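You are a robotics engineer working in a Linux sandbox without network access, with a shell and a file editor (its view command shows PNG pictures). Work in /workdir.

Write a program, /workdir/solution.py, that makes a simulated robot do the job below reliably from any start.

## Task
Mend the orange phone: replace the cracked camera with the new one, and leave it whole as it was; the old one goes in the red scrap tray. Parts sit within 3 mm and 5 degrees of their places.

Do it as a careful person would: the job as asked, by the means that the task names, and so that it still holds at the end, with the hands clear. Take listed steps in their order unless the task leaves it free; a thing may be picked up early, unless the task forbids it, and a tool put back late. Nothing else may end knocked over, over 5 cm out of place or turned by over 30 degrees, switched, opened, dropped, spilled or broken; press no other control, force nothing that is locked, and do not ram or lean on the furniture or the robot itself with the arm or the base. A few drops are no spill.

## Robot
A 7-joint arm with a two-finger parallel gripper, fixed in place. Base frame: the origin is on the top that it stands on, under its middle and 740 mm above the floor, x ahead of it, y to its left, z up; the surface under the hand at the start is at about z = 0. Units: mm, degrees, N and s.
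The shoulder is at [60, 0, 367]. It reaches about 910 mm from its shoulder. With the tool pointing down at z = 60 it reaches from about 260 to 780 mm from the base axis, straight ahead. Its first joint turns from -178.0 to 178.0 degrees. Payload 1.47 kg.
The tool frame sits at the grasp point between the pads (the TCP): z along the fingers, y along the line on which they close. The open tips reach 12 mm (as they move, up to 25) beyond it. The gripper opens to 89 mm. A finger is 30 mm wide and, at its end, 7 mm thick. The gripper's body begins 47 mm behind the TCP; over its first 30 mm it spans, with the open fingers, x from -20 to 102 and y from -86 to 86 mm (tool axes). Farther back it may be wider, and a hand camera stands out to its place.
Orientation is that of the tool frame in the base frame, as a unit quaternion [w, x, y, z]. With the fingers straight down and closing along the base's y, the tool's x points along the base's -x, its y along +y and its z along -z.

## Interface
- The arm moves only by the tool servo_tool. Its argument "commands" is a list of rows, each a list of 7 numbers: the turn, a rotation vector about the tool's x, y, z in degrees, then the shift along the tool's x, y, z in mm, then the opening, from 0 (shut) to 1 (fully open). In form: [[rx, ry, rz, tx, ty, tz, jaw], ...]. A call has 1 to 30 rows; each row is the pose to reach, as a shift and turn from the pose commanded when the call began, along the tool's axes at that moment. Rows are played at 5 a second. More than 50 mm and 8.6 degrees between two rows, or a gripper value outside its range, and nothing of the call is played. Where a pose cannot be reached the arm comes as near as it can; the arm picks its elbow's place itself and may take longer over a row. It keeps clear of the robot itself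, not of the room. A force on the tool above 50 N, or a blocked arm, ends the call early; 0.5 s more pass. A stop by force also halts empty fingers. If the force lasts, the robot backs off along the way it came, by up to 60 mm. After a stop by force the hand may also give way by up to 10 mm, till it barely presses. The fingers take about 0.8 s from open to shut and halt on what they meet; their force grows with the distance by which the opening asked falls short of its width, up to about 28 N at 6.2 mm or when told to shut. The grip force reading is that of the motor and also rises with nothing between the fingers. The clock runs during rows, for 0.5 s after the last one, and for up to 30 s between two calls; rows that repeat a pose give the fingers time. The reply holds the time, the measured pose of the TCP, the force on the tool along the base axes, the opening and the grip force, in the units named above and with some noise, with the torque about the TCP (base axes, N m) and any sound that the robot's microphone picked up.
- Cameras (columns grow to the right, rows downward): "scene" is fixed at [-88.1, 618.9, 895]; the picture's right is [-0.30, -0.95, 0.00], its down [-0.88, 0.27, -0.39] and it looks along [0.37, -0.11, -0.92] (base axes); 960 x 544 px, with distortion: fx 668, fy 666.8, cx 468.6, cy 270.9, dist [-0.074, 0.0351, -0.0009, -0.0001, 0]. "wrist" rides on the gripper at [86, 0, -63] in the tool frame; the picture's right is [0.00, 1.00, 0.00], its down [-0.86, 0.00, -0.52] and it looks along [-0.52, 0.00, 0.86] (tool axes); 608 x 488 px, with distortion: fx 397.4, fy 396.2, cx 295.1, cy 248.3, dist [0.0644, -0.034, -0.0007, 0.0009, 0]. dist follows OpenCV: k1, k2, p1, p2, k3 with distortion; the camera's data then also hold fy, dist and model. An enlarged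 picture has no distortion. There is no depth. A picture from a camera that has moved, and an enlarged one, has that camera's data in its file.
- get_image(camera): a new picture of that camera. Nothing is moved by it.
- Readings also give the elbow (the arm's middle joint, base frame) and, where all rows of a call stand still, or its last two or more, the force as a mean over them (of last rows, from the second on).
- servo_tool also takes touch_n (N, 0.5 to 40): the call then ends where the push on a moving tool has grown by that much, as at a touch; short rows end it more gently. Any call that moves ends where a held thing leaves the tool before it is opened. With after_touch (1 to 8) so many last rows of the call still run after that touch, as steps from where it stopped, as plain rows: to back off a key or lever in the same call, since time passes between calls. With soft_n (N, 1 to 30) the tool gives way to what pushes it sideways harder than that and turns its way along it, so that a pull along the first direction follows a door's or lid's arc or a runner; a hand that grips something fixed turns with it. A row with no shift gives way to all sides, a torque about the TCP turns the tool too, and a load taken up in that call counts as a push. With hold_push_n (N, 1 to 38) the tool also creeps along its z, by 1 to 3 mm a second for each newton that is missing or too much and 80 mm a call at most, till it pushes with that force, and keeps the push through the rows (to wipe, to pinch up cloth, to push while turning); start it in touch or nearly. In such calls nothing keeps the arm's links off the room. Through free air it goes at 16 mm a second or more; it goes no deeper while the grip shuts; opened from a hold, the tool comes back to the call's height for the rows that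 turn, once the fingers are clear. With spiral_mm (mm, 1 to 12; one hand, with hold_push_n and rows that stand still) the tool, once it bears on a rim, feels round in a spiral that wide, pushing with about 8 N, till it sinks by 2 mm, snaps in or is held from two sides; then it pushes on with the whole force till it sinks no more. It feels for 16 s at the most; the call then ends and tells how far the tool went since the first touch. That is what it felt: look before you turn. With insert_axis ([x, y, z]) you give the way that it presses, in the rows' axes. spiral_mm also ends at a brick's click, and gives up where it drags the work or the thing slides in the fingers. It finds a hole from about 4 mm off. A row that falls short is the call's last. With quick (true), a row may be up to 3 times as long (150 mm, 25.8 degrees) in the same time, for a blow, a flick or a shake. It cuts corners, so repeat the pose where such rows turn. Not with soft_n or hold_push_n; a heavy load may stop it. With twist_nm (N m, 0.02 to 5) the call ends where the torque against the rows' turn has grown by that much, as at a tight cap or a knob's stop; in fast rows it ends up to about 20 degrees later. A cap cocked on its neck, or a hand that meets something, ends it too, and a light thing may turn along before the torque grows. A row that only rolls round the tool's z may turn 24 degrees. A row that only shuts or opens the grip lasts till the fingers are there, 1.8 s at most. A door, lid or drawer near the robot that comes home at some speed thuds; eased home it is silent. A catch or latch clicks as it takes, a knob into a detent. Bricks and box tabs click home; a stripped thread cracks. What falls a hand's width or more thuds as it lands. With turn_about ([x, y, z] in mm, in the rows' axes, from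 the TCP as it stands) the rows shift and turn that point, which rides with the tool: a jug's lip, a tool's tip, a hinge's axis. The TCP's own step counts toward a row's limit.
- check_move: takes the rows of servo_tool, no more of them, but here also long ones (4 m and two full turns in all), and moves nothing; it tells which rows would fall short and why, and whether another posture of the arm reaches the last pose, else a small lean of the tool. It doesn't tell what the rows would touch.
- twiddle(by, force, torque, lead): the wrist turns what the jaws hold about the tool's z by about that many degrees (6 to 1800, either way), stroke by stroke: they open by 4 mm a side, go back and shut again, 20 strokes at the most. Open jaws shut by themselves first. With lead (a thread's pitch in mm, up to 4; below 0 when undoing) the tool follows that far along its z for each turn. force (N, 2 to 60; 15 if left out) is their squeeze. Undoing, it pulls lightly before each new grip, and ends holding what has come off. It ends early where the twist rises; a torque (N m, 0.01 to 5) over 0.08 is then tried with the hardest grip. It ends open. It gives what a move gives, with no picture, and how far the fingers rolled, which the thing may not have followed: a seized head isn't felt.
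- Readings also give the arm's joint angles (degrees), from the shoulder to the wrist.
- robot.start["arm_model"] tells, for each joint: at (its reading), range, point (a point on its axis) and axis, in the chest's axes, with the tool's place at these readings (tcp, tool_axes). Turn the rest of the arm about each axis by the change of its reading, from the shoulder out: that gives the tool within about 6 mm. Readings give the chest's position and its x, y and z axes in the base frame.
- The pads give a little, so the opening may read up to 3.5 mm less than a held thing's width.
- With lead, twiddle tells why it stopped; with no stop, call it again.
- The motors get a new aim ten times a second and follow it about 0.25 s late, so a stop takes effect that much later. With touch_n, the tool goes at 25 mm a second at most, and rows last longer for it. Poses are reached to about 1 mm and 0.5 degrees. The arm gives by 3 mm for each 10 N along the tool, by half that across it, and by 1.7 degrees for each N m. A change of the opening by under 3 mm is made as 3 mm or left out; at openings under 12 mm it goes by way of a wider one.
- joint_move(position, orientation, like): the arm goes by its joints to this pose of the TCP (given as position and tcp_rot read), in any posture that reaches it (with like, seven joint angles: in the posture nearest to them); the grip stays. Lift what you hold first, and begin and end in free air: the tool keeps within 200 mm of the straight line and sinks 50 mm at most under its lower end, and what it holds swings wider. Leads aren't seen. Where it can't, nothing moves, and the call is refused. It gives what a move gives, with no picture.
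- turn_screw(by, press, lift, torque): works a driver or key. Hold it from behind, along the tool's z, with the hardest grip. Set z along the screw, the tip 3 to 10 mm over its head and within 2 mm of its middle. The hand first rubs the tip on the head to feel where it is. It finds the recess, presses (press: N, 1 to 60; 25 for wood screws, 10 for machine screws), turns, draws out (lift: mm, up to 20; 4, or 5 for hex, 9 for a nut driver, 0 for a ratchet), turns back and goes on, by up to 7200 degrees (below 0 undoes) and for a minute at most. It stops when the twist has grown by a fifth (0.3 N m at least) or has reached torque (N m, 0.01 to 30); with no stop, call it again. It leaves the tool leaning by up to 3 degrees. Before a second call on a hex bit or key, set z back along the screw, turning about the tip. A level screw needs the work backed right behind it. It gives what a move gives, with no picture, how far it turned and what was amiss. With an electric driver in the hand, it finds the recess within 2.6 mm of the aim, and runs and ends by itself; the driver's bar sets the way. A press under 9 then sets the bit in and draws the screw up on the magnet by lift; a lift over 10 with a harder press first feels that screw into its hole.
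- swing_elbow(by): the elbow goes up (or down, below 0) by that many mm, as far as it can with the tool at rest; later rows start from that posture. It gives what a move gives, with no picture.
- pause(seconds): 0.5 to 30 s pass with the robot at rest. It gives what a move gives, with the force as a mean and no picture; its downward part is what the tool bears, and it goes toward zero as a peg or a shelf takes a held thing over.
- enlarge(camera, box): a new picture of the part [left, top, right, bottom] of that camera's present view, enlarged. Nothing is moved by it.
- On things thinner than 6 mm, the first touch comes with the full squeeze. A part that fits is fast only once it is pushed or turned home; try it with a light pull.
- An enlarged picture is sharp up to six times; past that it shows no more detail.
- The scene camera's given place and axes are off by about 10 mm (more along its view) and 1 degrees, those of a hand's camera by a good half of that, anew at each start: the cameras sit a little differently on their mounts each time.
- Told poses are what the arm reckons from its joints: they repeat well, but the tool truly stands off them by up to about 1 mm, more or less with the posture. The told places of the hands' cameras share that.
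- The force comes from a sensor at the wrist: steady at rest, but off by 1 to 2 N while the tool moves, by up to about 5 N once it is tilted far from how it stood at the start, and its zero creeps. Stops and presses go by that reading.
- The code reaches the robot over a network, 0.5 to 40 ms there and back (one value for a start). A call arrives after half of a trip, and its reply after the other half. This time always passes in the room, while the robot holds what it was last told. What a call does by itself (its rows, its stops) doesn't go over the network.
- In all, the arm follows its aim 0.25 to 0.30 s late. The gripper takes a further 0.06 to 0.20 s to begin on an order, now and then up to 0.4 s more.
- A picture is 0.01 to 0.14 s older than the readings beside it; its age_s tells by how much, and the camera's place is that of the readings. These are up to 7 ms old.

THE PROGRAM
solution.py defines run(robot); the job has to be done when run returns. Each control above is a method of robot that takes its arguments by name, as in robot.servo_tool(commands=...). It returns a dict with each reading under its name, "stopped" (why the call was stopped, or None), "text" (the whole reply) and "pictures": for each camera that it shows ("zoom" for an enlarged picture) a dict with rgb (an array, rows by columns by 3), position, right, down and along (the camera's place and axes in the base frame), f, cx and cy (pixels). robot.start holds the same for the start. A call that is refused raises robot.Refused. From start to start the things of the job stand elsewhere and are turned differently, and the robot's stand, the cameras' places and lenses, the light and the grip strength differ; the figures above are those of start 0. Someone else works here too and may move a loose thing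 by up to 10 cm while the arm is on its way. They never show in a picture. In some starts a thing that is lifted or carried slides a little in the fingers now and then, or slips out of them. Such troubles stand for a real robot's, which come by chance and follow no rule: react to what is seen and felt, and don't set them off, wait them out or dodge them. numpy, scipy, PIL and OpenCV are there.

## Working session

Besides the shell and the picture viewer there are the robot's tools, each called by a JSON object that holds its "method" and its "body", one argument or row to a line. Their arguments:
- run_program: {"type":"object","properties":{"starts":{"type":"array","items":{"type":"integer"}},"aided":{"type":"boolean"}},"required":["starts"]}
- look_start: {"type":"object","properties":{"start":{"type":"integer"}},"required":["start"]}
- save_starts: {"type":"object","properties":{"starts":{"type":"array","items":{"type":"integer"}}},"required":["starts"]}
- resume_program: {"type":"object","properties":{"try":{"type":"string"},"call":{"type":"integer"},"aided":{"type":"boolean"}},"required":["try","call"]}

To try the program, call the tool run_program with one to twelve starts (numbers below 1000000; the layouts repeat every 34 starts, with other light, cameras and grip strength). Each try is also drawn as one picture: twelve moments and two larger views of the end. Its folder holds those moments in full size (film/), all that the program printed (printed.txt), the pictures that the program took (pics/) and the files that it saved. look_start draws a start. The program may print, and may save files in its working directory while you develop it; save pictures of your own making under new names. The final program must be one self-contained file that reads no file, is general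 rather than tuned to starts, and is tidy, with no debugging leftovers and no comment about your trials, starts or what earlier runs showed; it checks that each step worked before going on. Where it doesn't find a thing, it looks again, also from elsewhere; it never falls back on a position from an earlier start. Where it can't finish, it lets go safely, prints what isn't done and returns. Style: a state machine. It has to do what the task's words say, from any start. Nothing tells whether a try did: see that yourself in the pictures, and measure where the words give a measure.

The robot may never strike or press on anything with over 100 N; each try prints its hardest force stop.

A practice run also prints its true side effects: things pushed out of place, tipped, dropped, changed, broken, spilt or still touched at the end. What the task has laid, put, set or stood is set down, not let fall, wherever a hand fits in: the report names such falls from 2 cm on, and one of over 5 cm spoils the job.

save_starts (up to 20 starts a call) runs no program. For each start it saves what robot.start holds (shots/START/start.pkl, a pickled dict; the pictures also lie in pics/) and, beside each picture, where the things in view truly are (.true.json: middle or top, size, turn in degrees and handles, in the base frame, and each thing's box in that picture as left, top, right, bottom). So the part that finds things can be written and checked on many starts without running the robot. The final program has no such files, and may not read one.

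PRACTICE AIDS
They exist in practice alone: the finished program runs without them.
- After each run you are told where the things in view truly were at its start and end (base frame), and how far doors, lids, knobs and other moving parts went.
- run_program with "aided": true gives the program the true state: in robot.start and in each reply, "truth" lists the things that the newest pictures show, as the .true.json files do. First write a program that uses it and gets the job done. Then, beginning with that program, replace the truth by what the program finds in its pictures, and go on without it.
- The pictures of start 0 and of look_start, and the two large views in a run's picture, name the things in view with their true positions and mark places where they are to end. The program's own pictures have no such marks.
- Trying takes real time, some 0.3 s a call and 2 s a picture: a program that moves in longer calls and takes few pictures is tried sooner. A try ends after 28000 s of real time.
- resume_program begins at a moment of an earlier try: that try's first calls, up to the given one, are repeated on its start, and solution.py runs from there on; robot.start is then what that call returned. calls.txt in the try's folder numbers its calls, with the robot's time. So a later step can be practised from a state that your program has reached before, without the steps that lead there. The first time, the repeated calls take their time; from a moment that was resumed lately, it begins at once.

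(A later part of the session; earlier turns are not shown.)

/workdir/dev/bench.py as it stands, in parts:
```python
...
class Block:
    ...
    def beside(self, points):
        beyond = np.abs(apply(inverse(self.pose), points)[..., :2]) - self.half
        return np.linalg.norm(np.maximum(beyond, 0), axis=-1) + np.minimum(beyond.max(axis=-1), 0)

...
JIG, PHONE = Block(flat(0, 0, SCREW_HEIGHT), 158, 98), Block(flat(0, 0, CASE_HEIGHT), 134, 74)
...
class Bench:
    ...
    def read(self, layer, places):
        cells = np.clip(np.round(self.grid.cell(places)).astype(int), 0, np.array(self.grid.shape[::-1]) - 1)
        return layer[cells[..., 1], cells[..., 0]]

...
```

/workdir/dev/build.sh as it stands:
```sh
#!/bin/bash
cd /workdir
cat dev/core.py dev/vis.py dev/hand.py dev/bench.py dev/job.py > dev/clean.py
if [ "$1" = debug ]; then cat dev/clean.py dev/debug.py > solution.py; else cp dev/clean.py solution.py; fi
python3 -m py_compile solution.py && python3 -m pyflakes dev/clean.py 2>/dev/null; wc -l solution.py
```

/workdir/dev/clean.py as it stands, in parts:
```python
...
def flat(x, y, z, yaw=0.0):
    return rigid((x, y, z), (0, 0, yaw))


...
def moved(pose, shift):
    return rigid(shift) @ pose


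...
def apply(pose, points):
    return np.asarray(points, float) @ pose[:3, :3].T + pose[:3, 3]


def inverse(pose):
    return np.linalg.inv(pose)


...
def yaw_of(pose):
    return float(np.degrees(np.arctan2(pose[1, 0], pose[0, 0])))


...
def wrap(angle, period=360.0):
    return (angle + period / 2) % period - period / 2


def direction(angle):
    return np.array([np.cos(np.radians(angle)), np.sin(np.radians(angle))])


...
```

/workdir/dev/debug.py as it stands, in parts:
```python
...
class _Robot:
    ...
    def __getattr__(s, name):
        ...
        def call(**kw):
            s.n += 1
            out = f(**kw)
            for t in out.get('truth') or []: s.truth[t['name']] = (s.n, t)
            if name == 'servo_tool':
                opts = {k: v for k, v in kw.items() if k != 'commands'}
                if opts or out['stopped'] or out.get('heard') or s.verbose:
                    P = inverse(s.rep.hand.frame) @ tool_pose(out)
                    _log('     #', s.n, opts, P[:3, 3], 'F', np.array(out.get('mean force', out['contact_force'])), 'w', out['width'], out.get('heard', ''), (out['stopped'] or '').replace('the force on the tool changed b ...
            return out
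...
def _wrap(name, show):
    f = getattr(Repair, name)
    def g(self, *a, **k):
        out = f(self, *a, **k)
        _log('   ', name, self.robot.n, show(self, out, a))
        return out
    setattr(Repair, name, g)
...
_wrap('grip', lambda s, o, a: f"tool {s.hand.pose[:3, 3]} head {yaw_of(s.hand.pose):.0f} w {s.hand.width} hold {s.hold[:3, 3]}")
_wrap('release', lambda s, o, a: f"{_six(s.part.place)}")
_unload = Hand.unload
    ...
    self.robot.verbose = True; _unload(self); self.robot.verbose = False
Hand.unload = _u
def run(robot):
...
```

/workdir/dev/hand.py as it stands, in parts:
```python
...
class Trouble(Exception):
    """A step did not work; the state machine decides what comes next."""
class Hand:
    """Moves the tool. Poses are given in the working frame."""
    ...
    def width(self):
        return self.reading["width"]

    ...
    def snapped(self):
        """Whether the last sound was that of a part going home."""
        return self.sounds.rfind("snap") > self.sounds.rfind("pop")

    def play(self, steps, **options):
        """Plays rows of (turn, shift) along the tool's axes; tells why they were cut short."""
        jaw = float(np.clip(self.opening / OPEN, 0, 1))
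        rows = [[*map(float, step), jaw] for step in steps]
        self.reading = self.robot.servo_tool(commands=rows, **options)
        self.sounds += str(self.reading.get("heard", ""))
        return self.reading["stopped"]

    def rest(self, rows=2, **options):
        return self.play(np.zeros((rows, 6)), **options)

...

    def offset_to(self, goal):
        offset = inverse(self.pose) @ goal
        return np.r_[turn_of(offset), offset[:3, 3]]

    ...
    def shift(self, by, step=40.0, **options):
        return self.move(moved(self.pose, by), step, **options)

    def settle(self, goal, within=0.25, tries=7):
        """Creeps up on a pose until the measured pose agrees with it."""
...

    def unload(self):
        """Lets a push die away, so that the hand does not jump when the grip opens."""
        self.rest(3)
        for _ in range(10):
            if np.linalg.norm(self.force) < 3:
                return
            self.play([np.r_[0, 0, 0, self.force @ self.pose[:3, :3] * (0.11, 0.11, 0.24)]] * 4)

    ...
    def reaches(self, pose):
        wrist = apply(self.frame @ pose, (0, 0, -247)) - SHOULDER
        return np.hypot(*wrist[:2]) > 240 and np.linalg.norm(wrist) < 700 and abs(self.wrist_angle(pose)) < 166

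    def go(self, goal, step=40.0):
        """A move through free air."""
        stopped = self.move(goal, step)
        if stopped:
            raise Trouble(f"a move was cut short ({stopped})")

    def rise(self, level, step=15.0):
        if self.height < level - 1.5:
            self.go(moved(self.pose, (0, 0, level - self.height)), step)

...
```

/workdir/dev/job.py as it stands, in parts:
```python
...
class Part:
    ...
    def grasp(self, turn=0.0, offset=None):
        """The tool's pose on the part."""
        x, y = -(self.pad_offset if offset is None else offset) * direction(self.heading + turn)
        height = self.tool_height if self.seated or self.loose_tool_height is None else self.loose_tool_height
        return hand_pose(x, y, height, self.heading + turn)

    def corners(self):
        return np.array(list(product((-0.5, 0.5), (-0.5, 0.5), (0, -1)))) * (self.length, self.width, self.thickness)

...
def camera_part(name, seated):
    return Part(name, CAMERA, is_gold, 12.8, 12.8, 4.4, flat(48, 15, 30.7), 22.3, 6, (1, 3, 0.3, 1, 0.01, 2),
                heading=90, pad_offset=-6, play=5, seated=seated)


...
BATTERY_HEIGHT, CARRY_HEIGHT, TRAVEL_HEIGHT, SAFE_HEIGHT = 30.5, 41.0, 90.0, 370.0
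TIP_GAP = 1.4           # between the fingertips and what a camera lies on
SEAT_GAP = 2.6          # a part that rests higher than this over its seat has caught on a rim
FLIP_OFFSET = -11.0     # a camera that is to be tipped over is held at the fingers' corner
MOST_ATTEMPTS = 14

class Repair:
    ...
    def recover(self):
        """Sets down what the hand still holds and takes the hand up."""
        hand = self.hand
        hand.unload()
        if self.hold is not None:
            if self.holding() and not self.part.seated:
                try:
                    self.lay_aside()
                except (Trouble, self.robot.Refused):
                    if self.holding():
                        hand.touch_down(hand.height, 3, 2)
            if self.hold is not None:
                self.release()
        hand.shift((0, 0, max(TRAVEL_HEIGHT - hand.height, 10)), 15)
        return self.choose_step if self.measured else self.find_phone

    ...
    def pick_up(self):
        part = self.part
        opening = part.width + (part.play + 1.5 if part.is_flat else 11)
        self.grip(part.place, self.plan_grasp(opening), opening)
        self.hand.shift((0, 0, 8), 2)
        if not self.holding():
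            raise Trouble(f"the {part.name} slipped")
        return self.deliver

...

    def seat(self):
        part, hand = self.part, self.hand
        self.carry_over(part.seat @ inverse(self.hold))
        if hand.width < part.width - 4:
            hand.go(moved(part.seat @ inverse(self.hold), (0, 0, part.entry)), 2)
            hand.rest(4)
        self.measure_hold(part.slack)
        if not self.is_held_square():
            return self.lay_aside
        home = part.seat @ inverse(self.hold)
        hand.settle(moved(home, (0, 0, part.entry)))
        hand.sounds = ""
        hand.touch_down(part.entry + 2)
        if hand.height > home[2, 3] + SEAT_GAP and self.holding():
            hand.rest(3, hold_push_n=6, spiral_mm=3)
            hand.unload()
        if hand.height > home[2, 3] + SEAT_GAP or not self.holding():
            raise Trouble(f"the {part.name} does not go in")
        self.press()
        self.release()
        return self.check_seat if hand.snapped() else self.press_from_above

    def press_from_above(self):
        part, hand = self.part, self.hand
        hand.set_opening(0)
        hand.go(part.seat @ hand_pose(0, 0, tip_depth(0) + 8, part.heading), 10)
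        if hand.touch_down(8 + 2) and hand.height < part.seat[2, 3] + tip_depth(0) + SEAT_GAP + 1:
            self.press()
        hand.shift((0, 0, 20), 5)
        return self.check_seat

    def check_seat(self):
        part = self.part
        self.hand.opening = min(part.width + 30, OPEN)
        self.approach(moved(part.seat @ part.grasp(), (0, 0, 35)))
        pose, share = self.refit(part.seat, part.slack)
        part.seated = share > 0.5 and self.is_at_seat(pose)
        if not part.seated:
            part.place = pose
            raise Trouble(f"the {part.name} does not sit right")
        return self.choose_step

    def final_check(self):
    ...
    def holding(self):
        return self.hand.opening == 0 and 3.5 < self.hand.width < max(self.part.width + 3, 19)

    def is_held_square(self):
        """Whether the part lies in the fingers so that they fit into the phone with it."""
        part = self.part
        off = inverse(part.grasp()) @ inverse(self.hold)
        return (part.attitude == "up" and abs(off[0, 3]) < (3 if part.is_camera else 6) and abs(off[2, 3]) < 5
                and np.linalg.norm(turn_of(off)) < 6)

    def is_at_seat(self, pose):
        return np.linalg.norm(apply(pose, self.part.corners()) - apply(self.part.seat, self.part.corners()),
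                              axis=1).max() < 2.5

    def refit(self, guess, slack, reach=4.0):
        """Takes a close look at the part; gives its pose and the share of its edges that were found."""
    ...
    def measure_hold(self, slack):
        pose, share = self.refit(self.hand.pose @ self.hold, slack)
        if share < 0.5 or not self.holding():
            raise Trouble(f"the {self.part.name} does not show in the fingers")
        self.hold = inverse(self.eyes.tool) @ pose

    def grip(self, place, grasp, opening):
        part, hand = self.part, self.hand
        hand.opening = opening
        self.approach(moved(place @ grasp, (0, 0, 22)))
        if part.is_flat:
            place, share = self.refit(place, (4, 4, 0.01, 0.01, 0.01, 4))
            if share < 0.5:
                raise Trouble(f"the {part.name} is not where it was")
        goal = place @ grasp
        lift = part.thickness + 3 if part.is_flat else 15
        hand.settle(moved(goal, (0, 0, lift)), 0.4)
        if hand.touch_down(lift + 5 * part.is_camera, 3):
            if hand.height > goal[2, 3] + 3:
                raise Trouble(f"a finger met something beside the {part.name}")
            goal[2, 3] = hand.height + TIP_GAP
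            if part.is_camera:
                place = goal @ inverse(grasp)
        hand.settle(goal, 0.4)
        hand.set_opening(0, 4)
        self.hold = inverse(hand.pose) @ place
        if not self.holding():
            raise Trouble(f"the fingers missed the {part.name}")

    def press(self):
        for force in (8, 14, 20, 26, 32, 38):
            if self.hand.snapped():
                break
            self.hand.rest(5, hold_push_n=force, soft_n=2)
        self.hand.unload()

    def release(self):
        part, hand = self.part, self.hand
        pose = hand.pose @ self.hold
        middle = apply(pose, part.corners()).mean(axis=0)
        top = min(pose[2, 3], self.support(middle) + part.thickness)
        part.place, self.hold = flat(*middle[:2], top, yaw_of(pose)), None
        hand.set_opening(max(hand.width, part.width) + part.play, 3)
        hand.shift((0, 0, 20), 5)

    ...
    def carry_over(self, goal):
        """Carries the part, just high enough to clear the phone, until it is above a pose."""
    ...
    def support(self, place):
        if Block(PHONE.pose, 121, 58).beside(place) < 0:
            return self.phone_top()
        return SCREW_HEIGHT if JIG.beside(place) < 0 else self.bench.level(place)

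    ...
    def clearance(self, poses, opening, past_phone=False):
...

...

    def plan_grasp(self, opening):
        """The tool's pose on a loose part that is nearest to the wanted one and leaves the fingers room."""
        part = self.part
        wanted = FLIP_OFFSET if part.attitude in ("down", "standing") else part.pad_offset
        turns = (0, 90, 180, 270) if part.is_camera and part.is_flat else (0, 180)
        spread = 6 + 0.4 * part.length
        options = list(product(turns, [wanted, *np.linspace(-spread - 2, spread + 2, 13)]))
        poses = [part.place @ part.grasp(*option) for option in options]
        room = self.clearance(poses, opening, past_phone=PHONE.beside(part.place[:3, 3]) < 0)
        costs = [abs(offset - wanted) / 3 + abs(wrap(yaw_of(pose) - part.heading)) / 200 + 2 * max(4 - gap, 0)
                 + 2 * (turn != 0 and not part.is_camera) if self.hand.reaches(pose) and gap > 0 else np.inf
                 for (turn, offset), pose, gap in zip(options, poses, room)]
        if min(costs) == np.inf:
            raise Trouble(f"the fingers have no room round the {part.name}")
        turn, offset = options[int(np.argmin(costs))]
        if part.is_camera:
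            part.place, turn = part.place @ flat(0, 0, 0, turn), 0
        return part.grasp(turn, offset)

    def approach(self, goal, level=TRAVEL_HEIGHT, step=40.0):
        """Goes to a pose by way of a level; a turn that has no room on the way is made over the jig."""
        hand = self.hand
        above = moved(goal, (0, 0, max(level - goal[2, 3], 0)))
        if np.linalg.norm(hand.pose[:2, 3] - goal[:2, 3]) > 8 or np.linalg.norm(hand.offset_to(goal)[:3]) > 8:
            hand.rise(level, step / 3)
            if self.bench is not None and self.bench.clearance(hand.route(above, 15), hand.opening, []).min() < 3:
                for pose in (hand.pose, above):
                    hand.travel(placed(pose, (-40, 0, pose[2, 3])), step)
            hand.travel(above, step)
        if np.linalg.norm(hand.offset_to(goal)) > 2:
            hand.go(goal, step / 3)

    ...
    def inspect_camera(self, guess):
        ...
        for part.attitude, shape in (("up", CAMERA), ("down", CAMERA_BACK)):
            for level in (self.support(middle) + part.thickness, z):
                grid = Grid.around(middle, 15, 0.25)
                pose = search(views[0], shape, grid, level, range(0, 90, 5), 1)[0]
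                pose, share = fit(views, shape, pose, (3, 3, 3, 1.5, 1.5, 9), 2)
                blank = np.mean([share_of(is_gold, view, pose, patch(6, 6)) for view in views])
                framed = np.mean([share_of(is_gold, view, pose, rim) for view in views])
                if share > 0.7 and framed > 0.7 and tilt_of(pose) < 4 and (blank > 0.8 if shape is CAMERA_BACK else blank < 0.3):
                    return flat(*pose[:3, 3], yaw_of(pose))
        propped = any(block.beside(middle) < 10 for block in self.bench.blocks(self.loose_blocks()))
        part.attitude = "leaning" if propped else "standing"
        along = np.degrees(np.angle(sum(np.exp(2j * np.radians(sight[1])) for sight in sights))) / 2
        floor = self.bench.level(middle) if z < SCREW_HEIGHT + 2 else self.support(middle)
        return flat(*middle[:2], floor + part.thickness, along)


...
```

```bash
cd /workdir && sed -n '1,/^pull_off/p' runs/032_start17/log.txt | cut -c1-200;  sed -n '/^fetch rear shell/,$p' runs/032_start17/log.txt | cut -c1-200
```

```text
find_phone new camera call 0 t 0.0
measure_jig new camera call 2 t 1.6
    survey 28 tray [ 40.6 121.2  15.4  -0.   -0.  -45.4]
check_new_camera new camera call 28 t 32.4
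    inspect_camera 38 [ 79.9 -65.7   4. ] -> [ 81.  -65.8   4.3   0.    0.   17.2] down truth [ 80.6 -64.1   2. ] top 5.0 yaw -72.8 tilt 180
pick_up new camera call 38 t 40.6
    refit 42 [ 81.2 -65.8   4.3   0.    0.   16.8] share 1.00 moved [ 0.2 -0.1 -0.   0.   0.  -0.4] truth [ 80.6 -64.1   2. ] top 5.0 yaw -72.8 tilt 180
     # 50 {'touch_n': 3} [ 80.1 -62.2  27.2] F [0.2 0.2 0.5] w 19.2  stopped in row 9: touch
     # 56 {} [ 81.3 -62.9  29.4] F [-0.5 -0.8  1.1] w 0.0  stopped in row 2: the held thing left the tool
!! 56 the fingers missed the new camera
recover new camera call 56 t 61.4
     # 57 {} [ 81.4 -63.   29.5] F [-0.1 -0.2  0.1] w 0.0  
    release 59 [ 81.2 -65.9   4.4   0.    0.   16.8]
    survey 67 tray [ 42.8 123.5  15.9   0.   -0.  -45.3]
check_new_camera new camera call 67 t 77.3
    inspect_camera 73 [ 81.2 -65.9   4.4] -> [ 74.6 -66.    3.8   0.    0.   22.1] down 
pick_up new camera call 73 t 84.7
    refit 77 [ 74.8 -66.6   3.8  -0.   -0.   22.3] share 1.00 moved [-0.1 -0.6  0.  -0.   0.   0.2] 
     # 79 {'touch_n': 3} [ 76.9 -72.8  27. ] F [-0.2  0.4  0.6] w 19.2  stopped in row 9: touch
    grip 84 tool [ 77.4 -72.2  28. ] head 112 w 12.8 hold [ 6.3 -0.2 21.9]
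lay_aside new camera call 85 t 101.0
     # 88 {'touch_n': 6} [ -10.8 -116.    34. ] F [ 0.3  0.3 -0.2] w 12.8  
     # 89 {'touch_n': 3} [ -10.4 -115.4   30.1] F [0.2 0.1 0.2] w 12.8  stopped in row 7: touch
    release 91 [ -10.4 -109.2    6.4    0.     0.    -0.2]
    survey 98 tray [ 37.3 122.4  16.   -0.   -0.  -45.6]
check_new_camera new camera call 98 t 122.6
    inspect_camera 104 [ -10.4 -109.2    6.4] -> [ -11.1 -108.6    6.4    0.     0.    -0.2] down 
pick_up new camera call 104 t 129.9
    refit 108 [ -10.6 -108.9    6.4    0.    -0.     0.1] share 1.00 moved [ 0.5 -0.2 -0.   0.  -0.   0.3] 
     # 110 {'touch_n': 3} [-11.  -98.3  27.6] F [0.1 0.4 0.5] w 19.6  stopped in row 11: touch
    grip 117 tool [-10.4 -97.8  29.4] head 90 w 12.8 hold [-11.1  -0.2  22.7]
stand_on_edge new camera call 118 t 148.5
     # 122 {'touch_n': 6} [-43.4   0.3  63.5] F [ 0.3 -0.2  0. ] w 12.8  
     # 123 {'touch_n': 3} [-42.7   0.1  58.4] F [0.2 0.1 0.8] w 12.8  stopped in row 8: touch
    release 125 [-20.1   0.4  40.4  -0.   -0.  -90. ]
     # 133 {'touch_n': 3} [-8.6  0.2 61.4] F [0.  0.1 0.4] w 20.8  stopped in row 19: touch
    grip 137 tool [-9.3  0.5 62.4] head 0 w 12.8 hold [-10.8  -0.   21.9]
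lay_aside new camera call 137 t 182.5
     # 141 {'touch_n': 6} [ -68.1 -110.1   37.1] F [0.1 0.3 0.1] w 12.8  
     # 142 {'touch_n': 3} [ -68.1 -110.    29.8] F [-0.1  0.2  0.7] w 12.8  stopped in row 9: touch
    release 144 [ -54.5 -109.7    6.4    0.     0.   -89.9]
    survey 151 tray [ 36.5 120.3  15.7   0.   -0.  -45.6]
check_new_camera new camera call 151 t 210.4
    inspect_camera 158 [ -54.5 -109.7    6.4] -> [ -63.1 -110.6    5.8    0.     0.    -0.2] up truth [ -62.7 -109.2    4. ] top 7.0 yaw -179.8 tilt 0
    survey 162 tray [ 37.6 122.2  16.   -0.   -0.  -45.5]
pull_off bumper case call 162 t 222.4
fetch rear shell call 424 t 590.5
    inspect_layer 427 [  -9.5 -204.7   11.9    0.     0.     0. ] -> [  -9.3 -204.9   11.9    0.     0.    -0.1] truth [  -7.9 -203.     7. ] top 13.0 yaw 0.2 tilt 0
pick_up rear shell call 427 t 595.8
    refit 430 [  -8.2 -205.1   11.9   -0.    -0.    -0. ] share 0.90 moved [ 1.1 -0.2  0.  -0.  -0.   0. ] truth [  -7.9 -203.     7. ] top 13.0 yaw 0.2 tilt 0
     # 432 {'touch_n': 3} [  -8.1 -204.9   25.3] F [ 0.2  0.5 -0.4] w 68.8  
    grip 434 tool [  -8.3 -204.8   26.5] head 180 w 58.0 hold [-0.1 -0.4 14.6]
seat rear shell call 435 t 608.0
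    refit 439 [-0.2 -0.8 52.1  0.  -0.1 -0.1] share 0.96 moved [-1.1 -1.4  0.4 -0.  -0.  -0.2] truth [ 0.5  1.4 47. ] top 53.0 yaw 0.2 tilt 0
     # 442 {'touch_n': 2.5} [ 1.8 -0.1 57.5] F [ 0.1  1.  -0.5] w 58.0  stopped in row 6: touch
     # 443 {'hold_push_n': 6, 'spiral_mm': 3} [ 1.5  0.6 49.6] F [-0.9  0.2  4.9] w 58.0  stopped in row 3: it sank and bears again, or is held from two sides
     # 444 {} [ 1.6  0.7 49.7] F [-0.9  1.2  0.6] w 58.0  
     # 445 {'hold_push_n': 8, 'soft_n': 2} [ 1.5  0.6 49.5] F [-2.5  0.8  6.4] w 58.0  
     # 446 {'hold_push_n': 14, 'soft_n': 2} [ 1.5  0.7 49.4] F [-2.8  0.4 12.8] w 58.0  
     # 447 {'hold_push_n': 20, 'soft_n': 2} [ 1.4  0.7 49.3] F [-2.9 -0.3 18.6] w 58.0  
     # 448 {'hold_push_n': 26, 'soft_n': 2} [ 1.   0.5 48.2] F [-3.2 -0.4 23.9] w 58.0 snap 
     # 449 {} [ 1.   0.5 48.2] F [-2.3 -0.5 24.4] w 58.0  
     # 450 {} [ 1.   0.4 48.2] F [5.8 2.4 9.4] w 58.0  
     # 451 {} [ 1.   0.4 48.2] F [6.4 1.9 5.6] w 58.0  
     # 452 {} [ 1.   0.4 48.2] F [7.4 2.1 3.2] w 58.0  
     # 453 {} [ 1.   0.4 48.2] F [5.7 2.1 2.4] w 58.0  
     # 454 {} [ 1.   0.4 48.2] F [4.1 1.1 3.4] w 58.0  
     # 455 {} [ 1.   0.4 48.2] F [5.2 1.4 1.1] w 58.0  
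     # 456 {} [ 0.9  0.5 48.2] F [ 4.8  0.8 -0.3] w 58.0  
     # 457 {} [ 1.   0.5 48.2] F [2.5 1.2 2.6] w 58.0  
     # 458 {} [ 1.   0.4 48.2] F [3.6 1.6 0.3] w 58.0  
     # 459 {} [ 1.   0.6 48.2] F [2.8 0.6 1.4] w 58.0  
    release 461 [-0.4  0.4 34.3  0.   0.   0.9]
check_seat rear shell call 461 t 653.8
    refit 464 [-0.  -0.2 34.3 -0.  -0.1  0.9] share 0.97 moved [-0.4 -0.  -0.3 -0.  -0.1  0.9] truth [ 0.5  1.4 30. ] top 35.0 yaw 1.2 tilt 0
    survey 469 tray [ 36.3 120.4  15.8   0.   -0.  -45.5]
fetch bumper case call 469 t 661.0
    inspect_layer 472 [  34.5 -120.3   13.     0.     0.    -0.1] -> [  36.1 -120.2   13.     0.     0.    -0.1] truth [  34.9 -118.7    8. ] top 13.0 yaw 0.2 tilt 0
pick_up bumper case call 472 t 666.0
    refit 475 [  34.8 -120.6   13.    -0.    -0.    -0.1] share 0.84 moved [-1.4 -0.4 -0.  -0.  -0.  -0. ] truth [  34.9 -118.7    8. ] top 13.0 yaw 0.2 tilt 0
     # 477 {'touch_n': 3} [  34.8 -120.5   28.5] F [ 0.3  0.7 -0.3] w 72.0  
    grip 478 tool [  34.9 -120.5   30.7] head -180 w 29.6 hold [ 0.1 -0.2 17.7]
seat bumper case call 479 t 677.6
    refit 483 [-0.4 -0.1 56.3 -0.2 -0.1 -0.2] share 0.90 moved [-1.  -0.4  5.  -0.  -0.2  0. ] truth [ 1.2  2.1 51. ] top 57.0 yaw 0.2 tilt 0
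     # 491 {'touch_n': 2.5} [ 3.  -0.  59.7] F [0.  0.6 0. ] w 61.6  stopped in row 5: touch
     # 492 {'hold_push_n': 6, 'spiral_mm': 3} [-0.1  0.9 50.9] F [-0.3  0.4  5. ] w 61.6  stopped in row 3: it sank and bears again, or is held from two sides
     # 493 {} [ 0.   1.2 50.9] F [-0.1  0.6  1.3] w 61.6  
     # 494 {'hold_push_n': 8, 'soft_n': 2} [ 0.4  1.4 50.7] F [-2.1 -0.   6.7] w 61.6  
     # 495 {'hold_push_n': 14, 'soft_n': 2} [ 0.5  1.3 50.3] F [-3.   0.2 12.5] w 61.6  
     # 496 {'hold_push_n': 20, 'soft_n': 2} [ 0.2  1.4 50.2] F [-3.1  0.3 18.3] w 61.6  
     # 497 {'hold_push_n': 26, 'soft_n': 2} [ 0.3  0.7 49.2] F [-3.   0.3 24.2] w 61.6 snap 
     # 498 {} [ 0.3  0.7 49.2] F [-3.1  0.7 26.6] w 61.6  
     # 499 {} [ 0.3  0.7 49.2] F [ 4.5  3.  10.4] w 61.6  
     # 500 {} [ 0.3  0.7 49.2] F [5.3 2.7 6.4] w 61.6  
     # 501 {} [ 0.3  0.7 49.2] F [6.  2.4 2.7] w 61.6  
     # 502 {} [ 0.3  0.7 49.2] F [5.9 2.3 2.6] w 61.6  
     # 503 {} [ 0.3  0.7 49.2] F [5.4 1.6 1.3] w 61.6  
     # 504 {} [ 0.3  0.7 49.2] F [4.2 2.3 1.9] w 61.6  
     # 505 {} [ 0.3  0.7 49.2] F [3.7 1.6 0.6] w 61.6  
     # 506 {} [ 0.3  0.7 49.2] F [3.7 1.6 0.6] w 61.6  
     # 507 {} [ 0.3  0.7 49.2] F [2.9 0.6 1.7] w 61.6  
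     # 508 {} [ 0.3  0.7 49.2] F [3.  0.5 1.8] w 61.6  
    release 510 [-1.2  0.3 36.2  0.   0.   0.8]
check_seat bumper case call 510 t 726.1
    refit 513 [ 0.1  0.2 36.6  0.   0.2  0.9] share 0.94 moved [-0.5  0.2 -0.   0.   0.2  1. ] truth [ 0.5  1.4 31. ] top 37.0 yaw 1.2 tilt 0
    survey 518 tray [ 37.4 122.1  15.9  -0.   -0.  -45.5]
final_check bumper case call 518 t 733.3
    inspect_camera 524 [ 45.  113.8   7.8] -> [ 44.4 113.8   8.1   0.    0.    0.4] up truth [ 44.5 115.4   6. ] top 9.0 yaw 0.2 tilt 0
    refit 528 [ 0.2 -0.1 36.3  0.   0.   1. ] share 0.94 moved [-0.4 -0.1 -0.4 -0.   0.   1. ] truth [ 0.5  1.4 31. ] top 37.0 yaw 1.2 tilt 0
```

```bash
cd /workdir && sed -n '374,381p;398,411p;420,426p' runs/032_start1/calls.txt | cut -c1-250; ls runs/032_start1/pics | grep png | tail -32 | head -14
```

```text
374 501.1 s servo_tool
375 504.5 s servo_tool
376 507.8 s servo_tool
377 510.4 s servo_tool
378 512.3 s servo_tool
379 515.2 s servo_tool
380 516.4 s servo_tool
381 519.8 s servo_tool
398 545.4 s servo_tool
399 548.8 s servo_tool
400 549.7 s servo_tool
401 550.7 s servo_tool
402 551.6 s servo_tool
403 554.5 s servo_tool
404 556.3 s servo_tool
405 558.3 s servo_tool
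406 561.8 s servo_tool
407 563.4 s servo_tool
408 564.7 s servo_tool
409 565.5 s servo_tool
410 565.5 s enlarge
411 566.5 s servo_tool
420 587.2 s servo_tool
421 590.1 s servo_tool
422 592.7 s servo_tool
423 598.6 s servo_tool
424 600.4 s servo_tool
425 602.1 s servo_tool
426 604.5 s servo_tool
309_zoom.png
312_zoom.png
322_zoom.png
352_zoom.png
355_wrist.png
357_wrist.png
360_zoom.png
363_zoom.png
372_zoom.png
401_zoom.png
404_wrist.png
407_wrist.png
410_zoom.png
413_zoom.png
```

```bash
cd /workdir && cat dev/mont.py; for r in 021 022 023 024; do echo == $r; cut -c1-200 runs/${r}_start0/printed.txt | head -24; done
```

```text
import sys
from PIL import Image, ImageDraw
out=sys.argv[1]; cols=int(sys.argv[2]); fs=sys.argv[3:]
ims=[Image.open(f).convert('RGB') for f in fs]
w=max(i.width for i in ims); h=max(i.height for i in ims)
rows=(len(ims)+cols-1)//cols
m=Image.new('RGB',(w*cols,h*rows))
for k,i in enumerate(ims):
    ImageDraw.Draw(i).text((3,3),'/'.join(fs[k].split('/')[-3:]),fill=(255,255,0))
    m.paste(i,((k%cols)*w,(k//cols)*h))
if m.width>2000: m=m.resize((2000,m.height*2000//m.width),Image.LANCZOS)
m.save(out)
== 021
59.5 (60.5, 1.0) (60.5, 1.0) (60.5, 1.4) lift (60.5, 0.9, '') (60.5, 0.5, '') (60.5, 0.7, '') (61.2, 5.5, '')
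    bumper case [220.0, 327.0, 16.0] -90.0 0 [10.0, 21.0]
57 (57.1, 0.5) (57.6, 0.7) (57.1, 0.3) lift (57.6, 1.0, '') (57.1, 0.5, '') (57.1, 0.6, '') (56.9, 0.1, '')
    bumper case [220.0, 326.0, 8.0] -90.0 0 [2.0, 13.0]
54 (54.5, 1.2) (54.5, 0.7) (54.5, 1.2) lift (54.7, 0.8, '') (54.7, 0.9, '') (54.5, 1.0, '') (54.0, 0.0, '')
    bumper case [220.0, 326.0, 8.0] -90.0 0 [2.0, 13.0]
45 (46.1, 1.7) (46.1, 1.9) (46.1, 1.7) lift (45.6, 1.6, '') (45.6, 1.5, '') (45.6, 1.5, '') (45.6, 0.9, '')
    bumper case [220.0, 327.0, 21.0] -90.0 0 [16.0, 27.0]
== 022
0 24.2 27.1 (29.5, 26.1) (29.5, 25.6, '') (29.5, 25.6, '')    bumper case [220.0, 327.0, 21.0] -90.0 0 [15.0, 26.0]
0 26 27.4 (29.5, 24.7) (29.5, 24.5, '') (29.5, 24.7, '')    bumper case [220.0, 327.0, 23.0] -90.0 0 [17.0, 28.0]
0 28 29.1 (29.3, 27.9) (29.3, 28.2, '') (29.3, 28.1, '')    bumper case [220.0, 326.0, 22.0] -90.0 0 [17.0, 28.0]
0 29.5 30.8 (29.5, 25.6) (29.5, 25.7, '') (29.5, 25.6, '')    bumper case [220.0, 327.0, 22.0] -90.0 0 [17.0, 28.0]
0 30.5 31.8 (29.3, 27.5) (29.3, 27.8, '') (29.3, 27.9, '')    bumper case [219.0, 327.0, 22.0] -90.0 0 [16.0, 28.0]
20 26 27.4 (29.3, 27.8) (29.3, 28.3, '') (29.3, 27.3, '')    bumper case [219.0, 326.0, 22.0] -90.0 0 [16.0, 28.0]
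-30 26 27.2 (29.5, 25.6) (29.5, 25.0, '') (29.5, 25.8, '')    bumper case [220.0, 326.0, 23.0] -90.0 0 [17.0, 28.0]
-45 26 27.1 (29.3, 27.9) (29.3, 27.5, '') (29.3, 28.3, '')    bumper case [220.0, 325.0, 23.0] -90.0 0 [17.0, 28.0]
45 26 27.7 (29.3, 27.8) (29.3, 28.0, '') (29.3, 28.0, '')    bumper case [218.0, 325.0, 22.0] -90.0 0 [16.0, 28.0]
0 24.2 27.1 (29.5, 23.5) (29.5, 23.5, '') (29.5, 23.1, '')    bumper case [220.0, 325.0, 21.0] -90.0 0 [15.0, 26.0]
== 023
[220.4, 325.7, 29.6]
t=475.9 p=[220.2, 325.8, 30.0] F=[-0.71, -0.42, 1.93] T=[0.0, 0.15, 0.03] w=29.3 g=27.5  
    bumper case [220.0, 521.0, 53.0] -90.0 0 [48.0, 59.0]
[0.  0.1 0.2] t=482.1 p=[220.1, 520.3, 54.7] F=[-0.6, -0.1, -0.1] T=[0.03, -0.09, 0.01] w=61.7 g=27.5  
    bumper case [220.0, 520.0, 36.0] -90.0 0 [31.0, 42.0]
36 t=483.0 p=[220.1, 520.4, 53.3] F=[-0.5, -0.2, -0.2] T=[0.03, -0.07, 0.01] w=61.7 g=27.7      bumper case [220.0, 520.0, 35.0] -90.0 0 [29.0, 41.0]
44 t=484.0 p=[220.1, 520.5, 53.4] F=[-0.4, -0.2, -0.2] T=[0.04, -0.06, 0.01] w=61.7 g=28.2      bumper case [220.0, 520.0, 35.0] -90.0 0 [30.0, 41.0]
52 t=484.9 p=[220.1, 520.3, 52.0] F=[-0.6, -0.4, 0.0] T=[0.05, -0.06, 0.02] w=61.7 g=28.0      bumper case [220.0, 520.0, 34.0] -90.0 0 [28.0, 39.0]
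57 t=485.9 p=[220.1, 520.4, 50.7] F=[-0.6, -0.1, 0.2] T=[0.01, -0.07, 0.01] w=61.7 g=17.7      bumper case [220.0, 520.0, 33.0] -90.0 0 [27.0, 38.0]
60 t=486.8 p=[220.1, 520.4, 50.7] F=[-0.6, 0.0, 0.3] T=[0.01, -0.08, 0.0] w=61.7 g=3.4      bumper case [220.0, 520.0, 33.0] -90.0 0 [27.0, 38.0]
63 t=488.3 p=[220.3, 520.2, 49.6] F=[-0.5, -0.3, 0.4] T=[0.06, -0.07, 0.01] w=63.1 g=0.1      bumper case [220.0, 520.0, 32.0] -90.0 0 [26.0, 38.0]
70 t=489.2 p=[220.0, 520.3, 47.7] F=[-0.6, 0.1, -0.1] T=[0.0, -0.08, 0.01] w=70.3 g=0.0      bumper case [220.0, 520.0, 32.0] -90.0 0 [26.0, 38.0]
    bumper case [220.0, 520.0, 32.0] -90.0 0 [26.0, 38.0]
== 024
71.6:w48.7:50.0 68.6:w60.5:50.0 65.7:w61.7:47.0 64.6:w61.7:46.0 63.7:w61.7:45.0 62.4:w61.7:44.0 61.4:w61.7:43.0 60.2:w61.7:42.0 62.4:w61.7:44.0 66.2:w61.7:48.0 72.4:w61.7:54.0 84.9:w61.7:66.0 66.4:w61
(0, 1.5, 0) [219.9, 521.9, 59.5] 61.7 [219.9, 519.5, 51.1] 61.7 8.0  it sank and bears again, or is h  [220.0, 520.0, 32.0]
(1.5, -1, 0) [221.1, 519.5, 59.2] 61.7 [219.6, 520.0, 51.0] 61.7 8.9  it sank and bears again, or is h  [220.0, 520.0, 33.0]
(0, 0, 0.6) [219.8, 520.2, 60.0] 61.7 [222.5, 519.6, 54.2] 61.7 12.7  it sank and bears again, or is h  [221.0, 520.0, 36.0]
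(-2, 0, -0.6) [217.9, 519.9, 59.6] 61.7 [223.9, 512.8, 59.3] 61.7 7.1   [224.0, 513.0, 41.0]
(0, 0, 0) [219.7, 519.9, 60.2] 61.7 [219.8, 519.8, 50.6] 61.7 6.9  it sank and bears again, or is h  [220.0, 520.0, 32.0]
30:[-0.2, -0.1, 1.5] F[-1.6, -3.2, 27.9] snap 
  unload t=576.7 p=[219.8, 519.9, 49.0] F=[0.62, 4.44, 5.67] T=[-0.04, -0.05, -0.01] w=61.7 g=28.1  
  unload t=578.4 p=[219.8, 520.0, 49.0] F=[-0.14, 1.21, 1.67] T=[0.04, -0.06, 0.0] w=61.7 g=27.4  
    bumper case [220.0, 520.0, 31.0] -90.0 0 [25.0, 37.0]
```

```bash
cd /workdir && ls runs/032_start1/pics | grep png | tail -24 | tr '\n' ' '; P=runs/032_start1/pics; python3 dev/mont.py /tmp/m1.png 3 $P/352_zoom.png $P/372_zoom.png $P/401_zoom.png $P/404_wrist.png $P/407_wrist.png $P/410_zoom.png
```

```text
372_zoom.png 401_zoom.png 404_wrist.png 407_wrist.png 410_zoom.png 413_zoom.png 435_wrist.png 437_wrist.png 441_zoom.png 444_zoom.png 458_zoom.png 477_wrist.png 479_wrist.png 482_zoom.png 484_wrist.png 487_zoom.png 490_zoom.png 493_zoom.png 496_zoom.png 498_wrist.png 502_zoom.png 504_zoom.png 507_zoom.png 510_zoom.png 
```

View /tmp/m1.png

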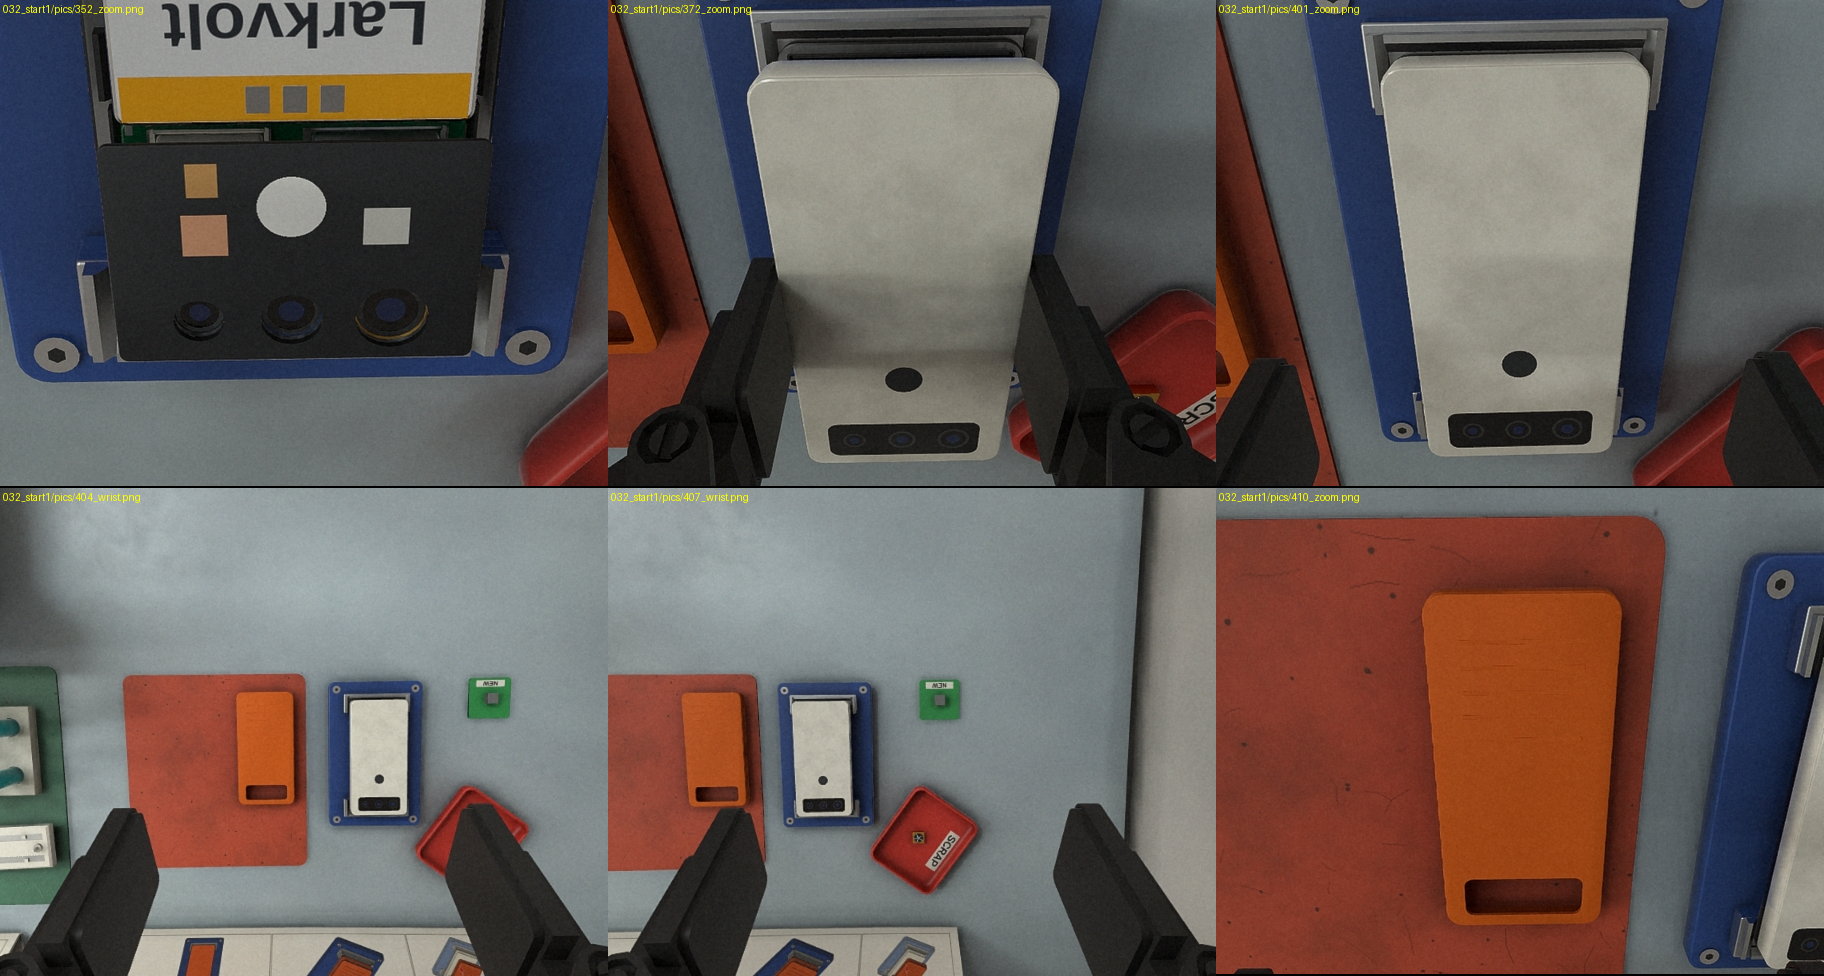

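```bash
cd /workdir && P=runs/032_start1/pics; python3 dev/mont.py /tmp/m1.png 3 $P/458_zoom.png $P/477_wrist.png $P/482_zoom.png
```

```text
(no output)
```

View /tmp/m1.png

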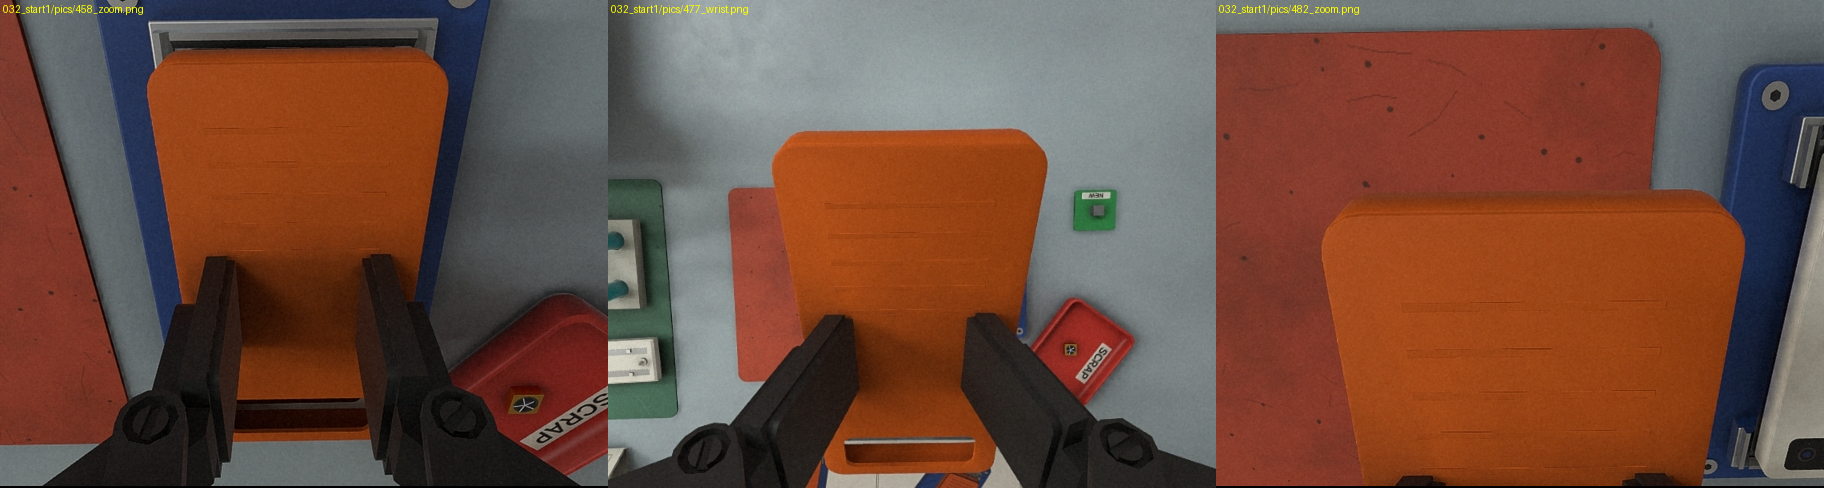

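```bash
cd /workdir
python3 - <<'E'
def sub(s,a,b):
    assert s.count(a)==1,(s.count(a),a)
    return s.replace(a,b)
s=open('dev/hand.py').read()
s=sub(s,'''    def offset_to(self, goal):''','''    def close(self):
        """Shuts the fingers and waits until they stand still."""
        self.opening = 0
        for _ in range(6):
            before = self.width
            if not self.rest(2) and abs(self.width - before) < 0.4:
                return

    def offset_to(self, goal):''')
s=sub(s,'''    def unload(self):''','''    def sink(self, goal, force=2.5):
        """Sinks to a pose, steering to stay straight above it; true if something was met on the way."""
        for _ in range(int((self.height - goal[2, 3]) / 3) + 1):
            offset = self.offset_to(moved(goal, (0, 0, max(self.height - goal[2, 3] - 3, 0))))
            offset[:5] *= 0.6
            if self.play(np.outer((0.4, 0.7, 1), offset), touch_n=force):
                return True
        return False

    def unload(self):''')
s=sub(s,'''            if np.linalg.norm(self.force) < 3:
                return
            self.play([np.r_[0, 0, 0, self.force @ self.pose[:3, :3] * (0.11, 0.11, 0.24)]] * 4)''','''            if np.abs(self.force).max() < 3.5:
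                return
            self.play([np.r_[0, 0, 0, self.force @ self.pose[:3, :3] * (0.17, 0.17, 0.24)]] * 4)''')
open('dev/hand.py','w').write(s)

s=open('dev/job.py').read()
s=sub(s,"TIP_GAP = 1.4 ","TIP_GAP = 0.8 ")
s=sub(s,"flat(48, 15, 30.7), 22.3, 6,","flat(48, 15, 30.7), 21.7, 6,")
s=sub(s,'''        opening = part.width + (part.play + 1.5 if part.is_flat else 11)
        self.grip(part.place, self.plan_grasp(opening), opening)
''','''        grasp, opening = self.plan_grasp()
        self.grip(part.place, grasp, opening)
''')
a=s.index('    def seat(self):'); b=s.index('    def press_from_above')
s=s[:a]+'''    def seat(self):
        part, hand = self.part, self.hand
        self.carry_over(part.seat @ inverse(self.hold))
        if hand.width < part.width - 4:
            hand.go(moved(part.seat @ inverse(self.hold), (0, 0, part.entry)), 2)
        hand.close()
        for twist in (0, 0.6, -0.6):
            self.measure_hold(part.slack)
            if not self.is_held_square():
                return self.lay_aside
            if self.insert(part.seat @ flat(0, 0, 0, twist) @ inverse(self.hold)):
                self.press()
                self.release()
                return self.check_seat if hand.snapped() else self.press_from_above
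            self.carry_over(part.seat @ inverse(self.hold))
        raise Trouble(f"the {part.name} does not go in")

'''+s[b:]
s=sub(s,'''        self.approach(moved(part.seat @ part.grasp(), (0, 0, 35)))
        pose, share = self.refit(part.seat, part.slack)
        part.seated = share > 0.5 and self.is_at_seat(pose)
        if not part.seated:
            part.place = pose
            raise Trouble(f"the {part.name} does not sit right")
        return self.choose_step
''','''        self.approach(moved(part.seat @ part.grasp(), (0, 0, HOVER)))
        pose, share = self.refit(part.seat, part.slack)
        part.seated = share > 0.5 and self.is_at_seat(pose)
        if not part.seated:
            part.place = pose
            raise Trouble(f"the {part.name} does not sit right")
        if part.length > 30:
            self.follow_phone(pose)
        return self.choose_step
''')
s=sub(s,'''        return self.hand.opening == 0 and 3.5 < self.hand.width < max(self.part.width + 3, 19)
''','''        return self.hand.opening == 0 and self.hand.width > 3.5
''')
s=sub(s,'''        return np.linalg.norm(apply(pose, self.part.corners()) - apply(self.part.seat, self.part.corners()),
                              axis=1).max() < 2.5
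''','''        off = apply(inverse(self.part.seat) @ pose, self.part.corners()) - self.part.corners()
        return np.abs(off[:, :2]).max() < 3.5 and np.abs(off[:, 2]).max() < 2.2

    def follow_phone(self, pose):
        """The phone has some play in its jig: moves the outer parts' seats along with the part just fitted."""
        before = self.part.seat
        drift = flat(*pose[:2, 3], 0, yaw_of(pose)) @ inverse(flat(*before[:2, 3], 0, yaw_of(before)))
        for part in self.layers[:self.layers.index(self.part) + 1]:
            part.seat = drift @ part.seat
''')
a=s.index('        self.approach(moved(place @ grasp, (0, 0, 22)))'); b=s.index('    def press(self):')
s=s[:a]+'''        self.approach(moved(place @ grasp, (0, 0, HOVER)))
        if part.is_flat:
            place, share = self.refit(place, (4, 4, 0.01, 0.01, 0.01, 4))
            if share < 0.5:
                raise Trouble(f"the {part.name} is not where it was")
        goal = place @ grasp
        hand.go(moved(goal, (0, 0, part.thickness + 5 if part.is_flat else 16)), 10)
        if hand.sink(moved(goal, (0, 0, -5 * part.is_camera)), 3):
            early = hand.height + TIP_GAP - goal[2, 3]
            if early > 3.5:
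                raise Trouble(f"a finger met something beside the {part.name}")
            if early < 1.2:
                place = moved(place, (0, 0, early * part.is_camera))
                hand.shift((0, 0, TIP_GAP))
        hand.close()
        self.hold = inverse(hand.pose) @ place
        if not self.holding() or hand.width > max(part.width + 2.5, 19):
            raise Trouble(f"the fingers missed the {part.name}")

    def insert(self, home):
        """Lowers the part into its place, feeling round for it if need be; true if it is ready to be pressed home."""
        hand = self.hand
        hand.go(moved(home, (0, 0, self.part.entry + 2)), 5)
        hand.settle(moved(home, (0, 0, self.part.entry + 2)), 0.3, 4)
        hand.sounds = ""
        hand.sink(moved(home, (0, 0, -2)))
        if hand.height > home[2, 3] + SEAT_GAP and self.holding():
            hand.rest(3, hold_push_n=6, spiral_mm=3)
            hand.unload()
        if not self.holding():
            raise Trouble(f"the {self.part.name} slipped")
        return hand.height < home[2, 3] + SEAT_GAP

'''+s[b:]
s=sub(s,"MOST_ATTEMPTS = 14","HOVER = 22.0            # the last look at a part is taken from this far above its grasp\nMOST_ATTEMPTS = 14")
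s=sub(s,'''        top = min(pose[2, 3], self.support(middle) + part.thickness)
''','''        top = self.support(middle) + part.thickness
        if PHONE.beside(middle) < 0:
            top = min(top, pose[2, 3])
''')
a=s.index('    def plan_grasp'); b=s.index('    def approach(')
s=s[:a]+'''    def plan_grasp(self):
        """The grasp on a loose part that is nearest to the wanted one and leaves the fingers room, and its opening."""
        part = self.part
        wanted = FLIP_OFFSET if part.attitude in ("down", "standing") else part.pad_offset
        sides = (0, 90, 180, 270) if part.is_camera and part.is_flat else (0, 180)
        offsets = [wanted, *np.linspace(-1, 1, 13) * (8 + 0.4 * part.length)]
        on_phone = PHONE.beside(part.place[:3, 3]) < 0
        best, best_cost = None, np.inf
        for skew in (0, 12, -12, 24, -24, 38, -38) if part.is_camera else (0,):
            opening = np.abs(direction(skew)).sum() * part.width + part.play + (1.5 if part.is_flat else 4)
            options = list(product(sides, offsets))
            poses = [part.place @ part.grasp(side + skew, offset) for side, offset in options]
            for (side, offset), pose, room in zip(options, poses, self.clearance(poses, opening, on_phone)):
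                cost = (abs(offset - wanted) / 3 + abs(skew) / 6 + abs(wrap(yaw_of(pose) - part.heading)) / 200
                        + 2 * max(4 - room, 0) + 2 * (side != 0 and not part.is_camera))
                if cost < best_cost and room > 0 and self.hand.reaches(pose):
                    best, best_cost = (side, skew, offset, opening), cost
        if best is None:
            raise Trouble(f"the fingers have no room round the {part.name}")
        side, skew, offset, opening = best
        if part.is_camera:
            part.place, side = part.place @ flat(0, 0, 0, side), 0
        return part.grasp(side + skew, offset), opening

'''+s[b:]
s=sub(s,'''                    return flat(*pose[:3, 3], yaw_of(pose))
''','''                    top = self.support(middle) + part.thickness
                    return flat(*pose[:2, 3], top if abs(top - pose[2, 3]) < 1.5 else pose[2, 3], yaw_of(pose))
''')
s=sub(s,'''        if np.linalg.norm(hand.pose[:2, 3] - goal[:2, 3]) > 8 or np.linalg.norm(hand.offset_to(goal)[:3]) > 8:
            hand.rise(level, step / 3)
''','''        if self.hold is not None:
            hand.rise(level, 3)
        if np.linalg.norm(hand.pose[:2, 3] - goal[:2, 3]) > 8 or np.linalg.norm(hand.offset_to(goal)[:3]) > 8:
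            hand.rise(level, step / 3)
''')
open('dev/job.py','w').write(s)
s=open('dev/debug.py').read()
s=sub(s,"Hand.unload = _u","#Hand.unload = _u")
s=sub(s,"if opts or out['stopped']","if 'hold_push_n' in opts or out['stopped']")
s=sub(s,"_wrap('release'","_wrap('insert', lambda s, o, a: f\"home {a[0][:3, 3]} {yaw_of(a[0]):.1f} at {s.hand.pose[:3, 3]} {yaw_of(s.hand.pose):.1f} {o}\")\n_wrap('release'")
open('dev/debug.py','w').write(s)
E
dev/build.sh debug
```

```text
1540 solution.py
```

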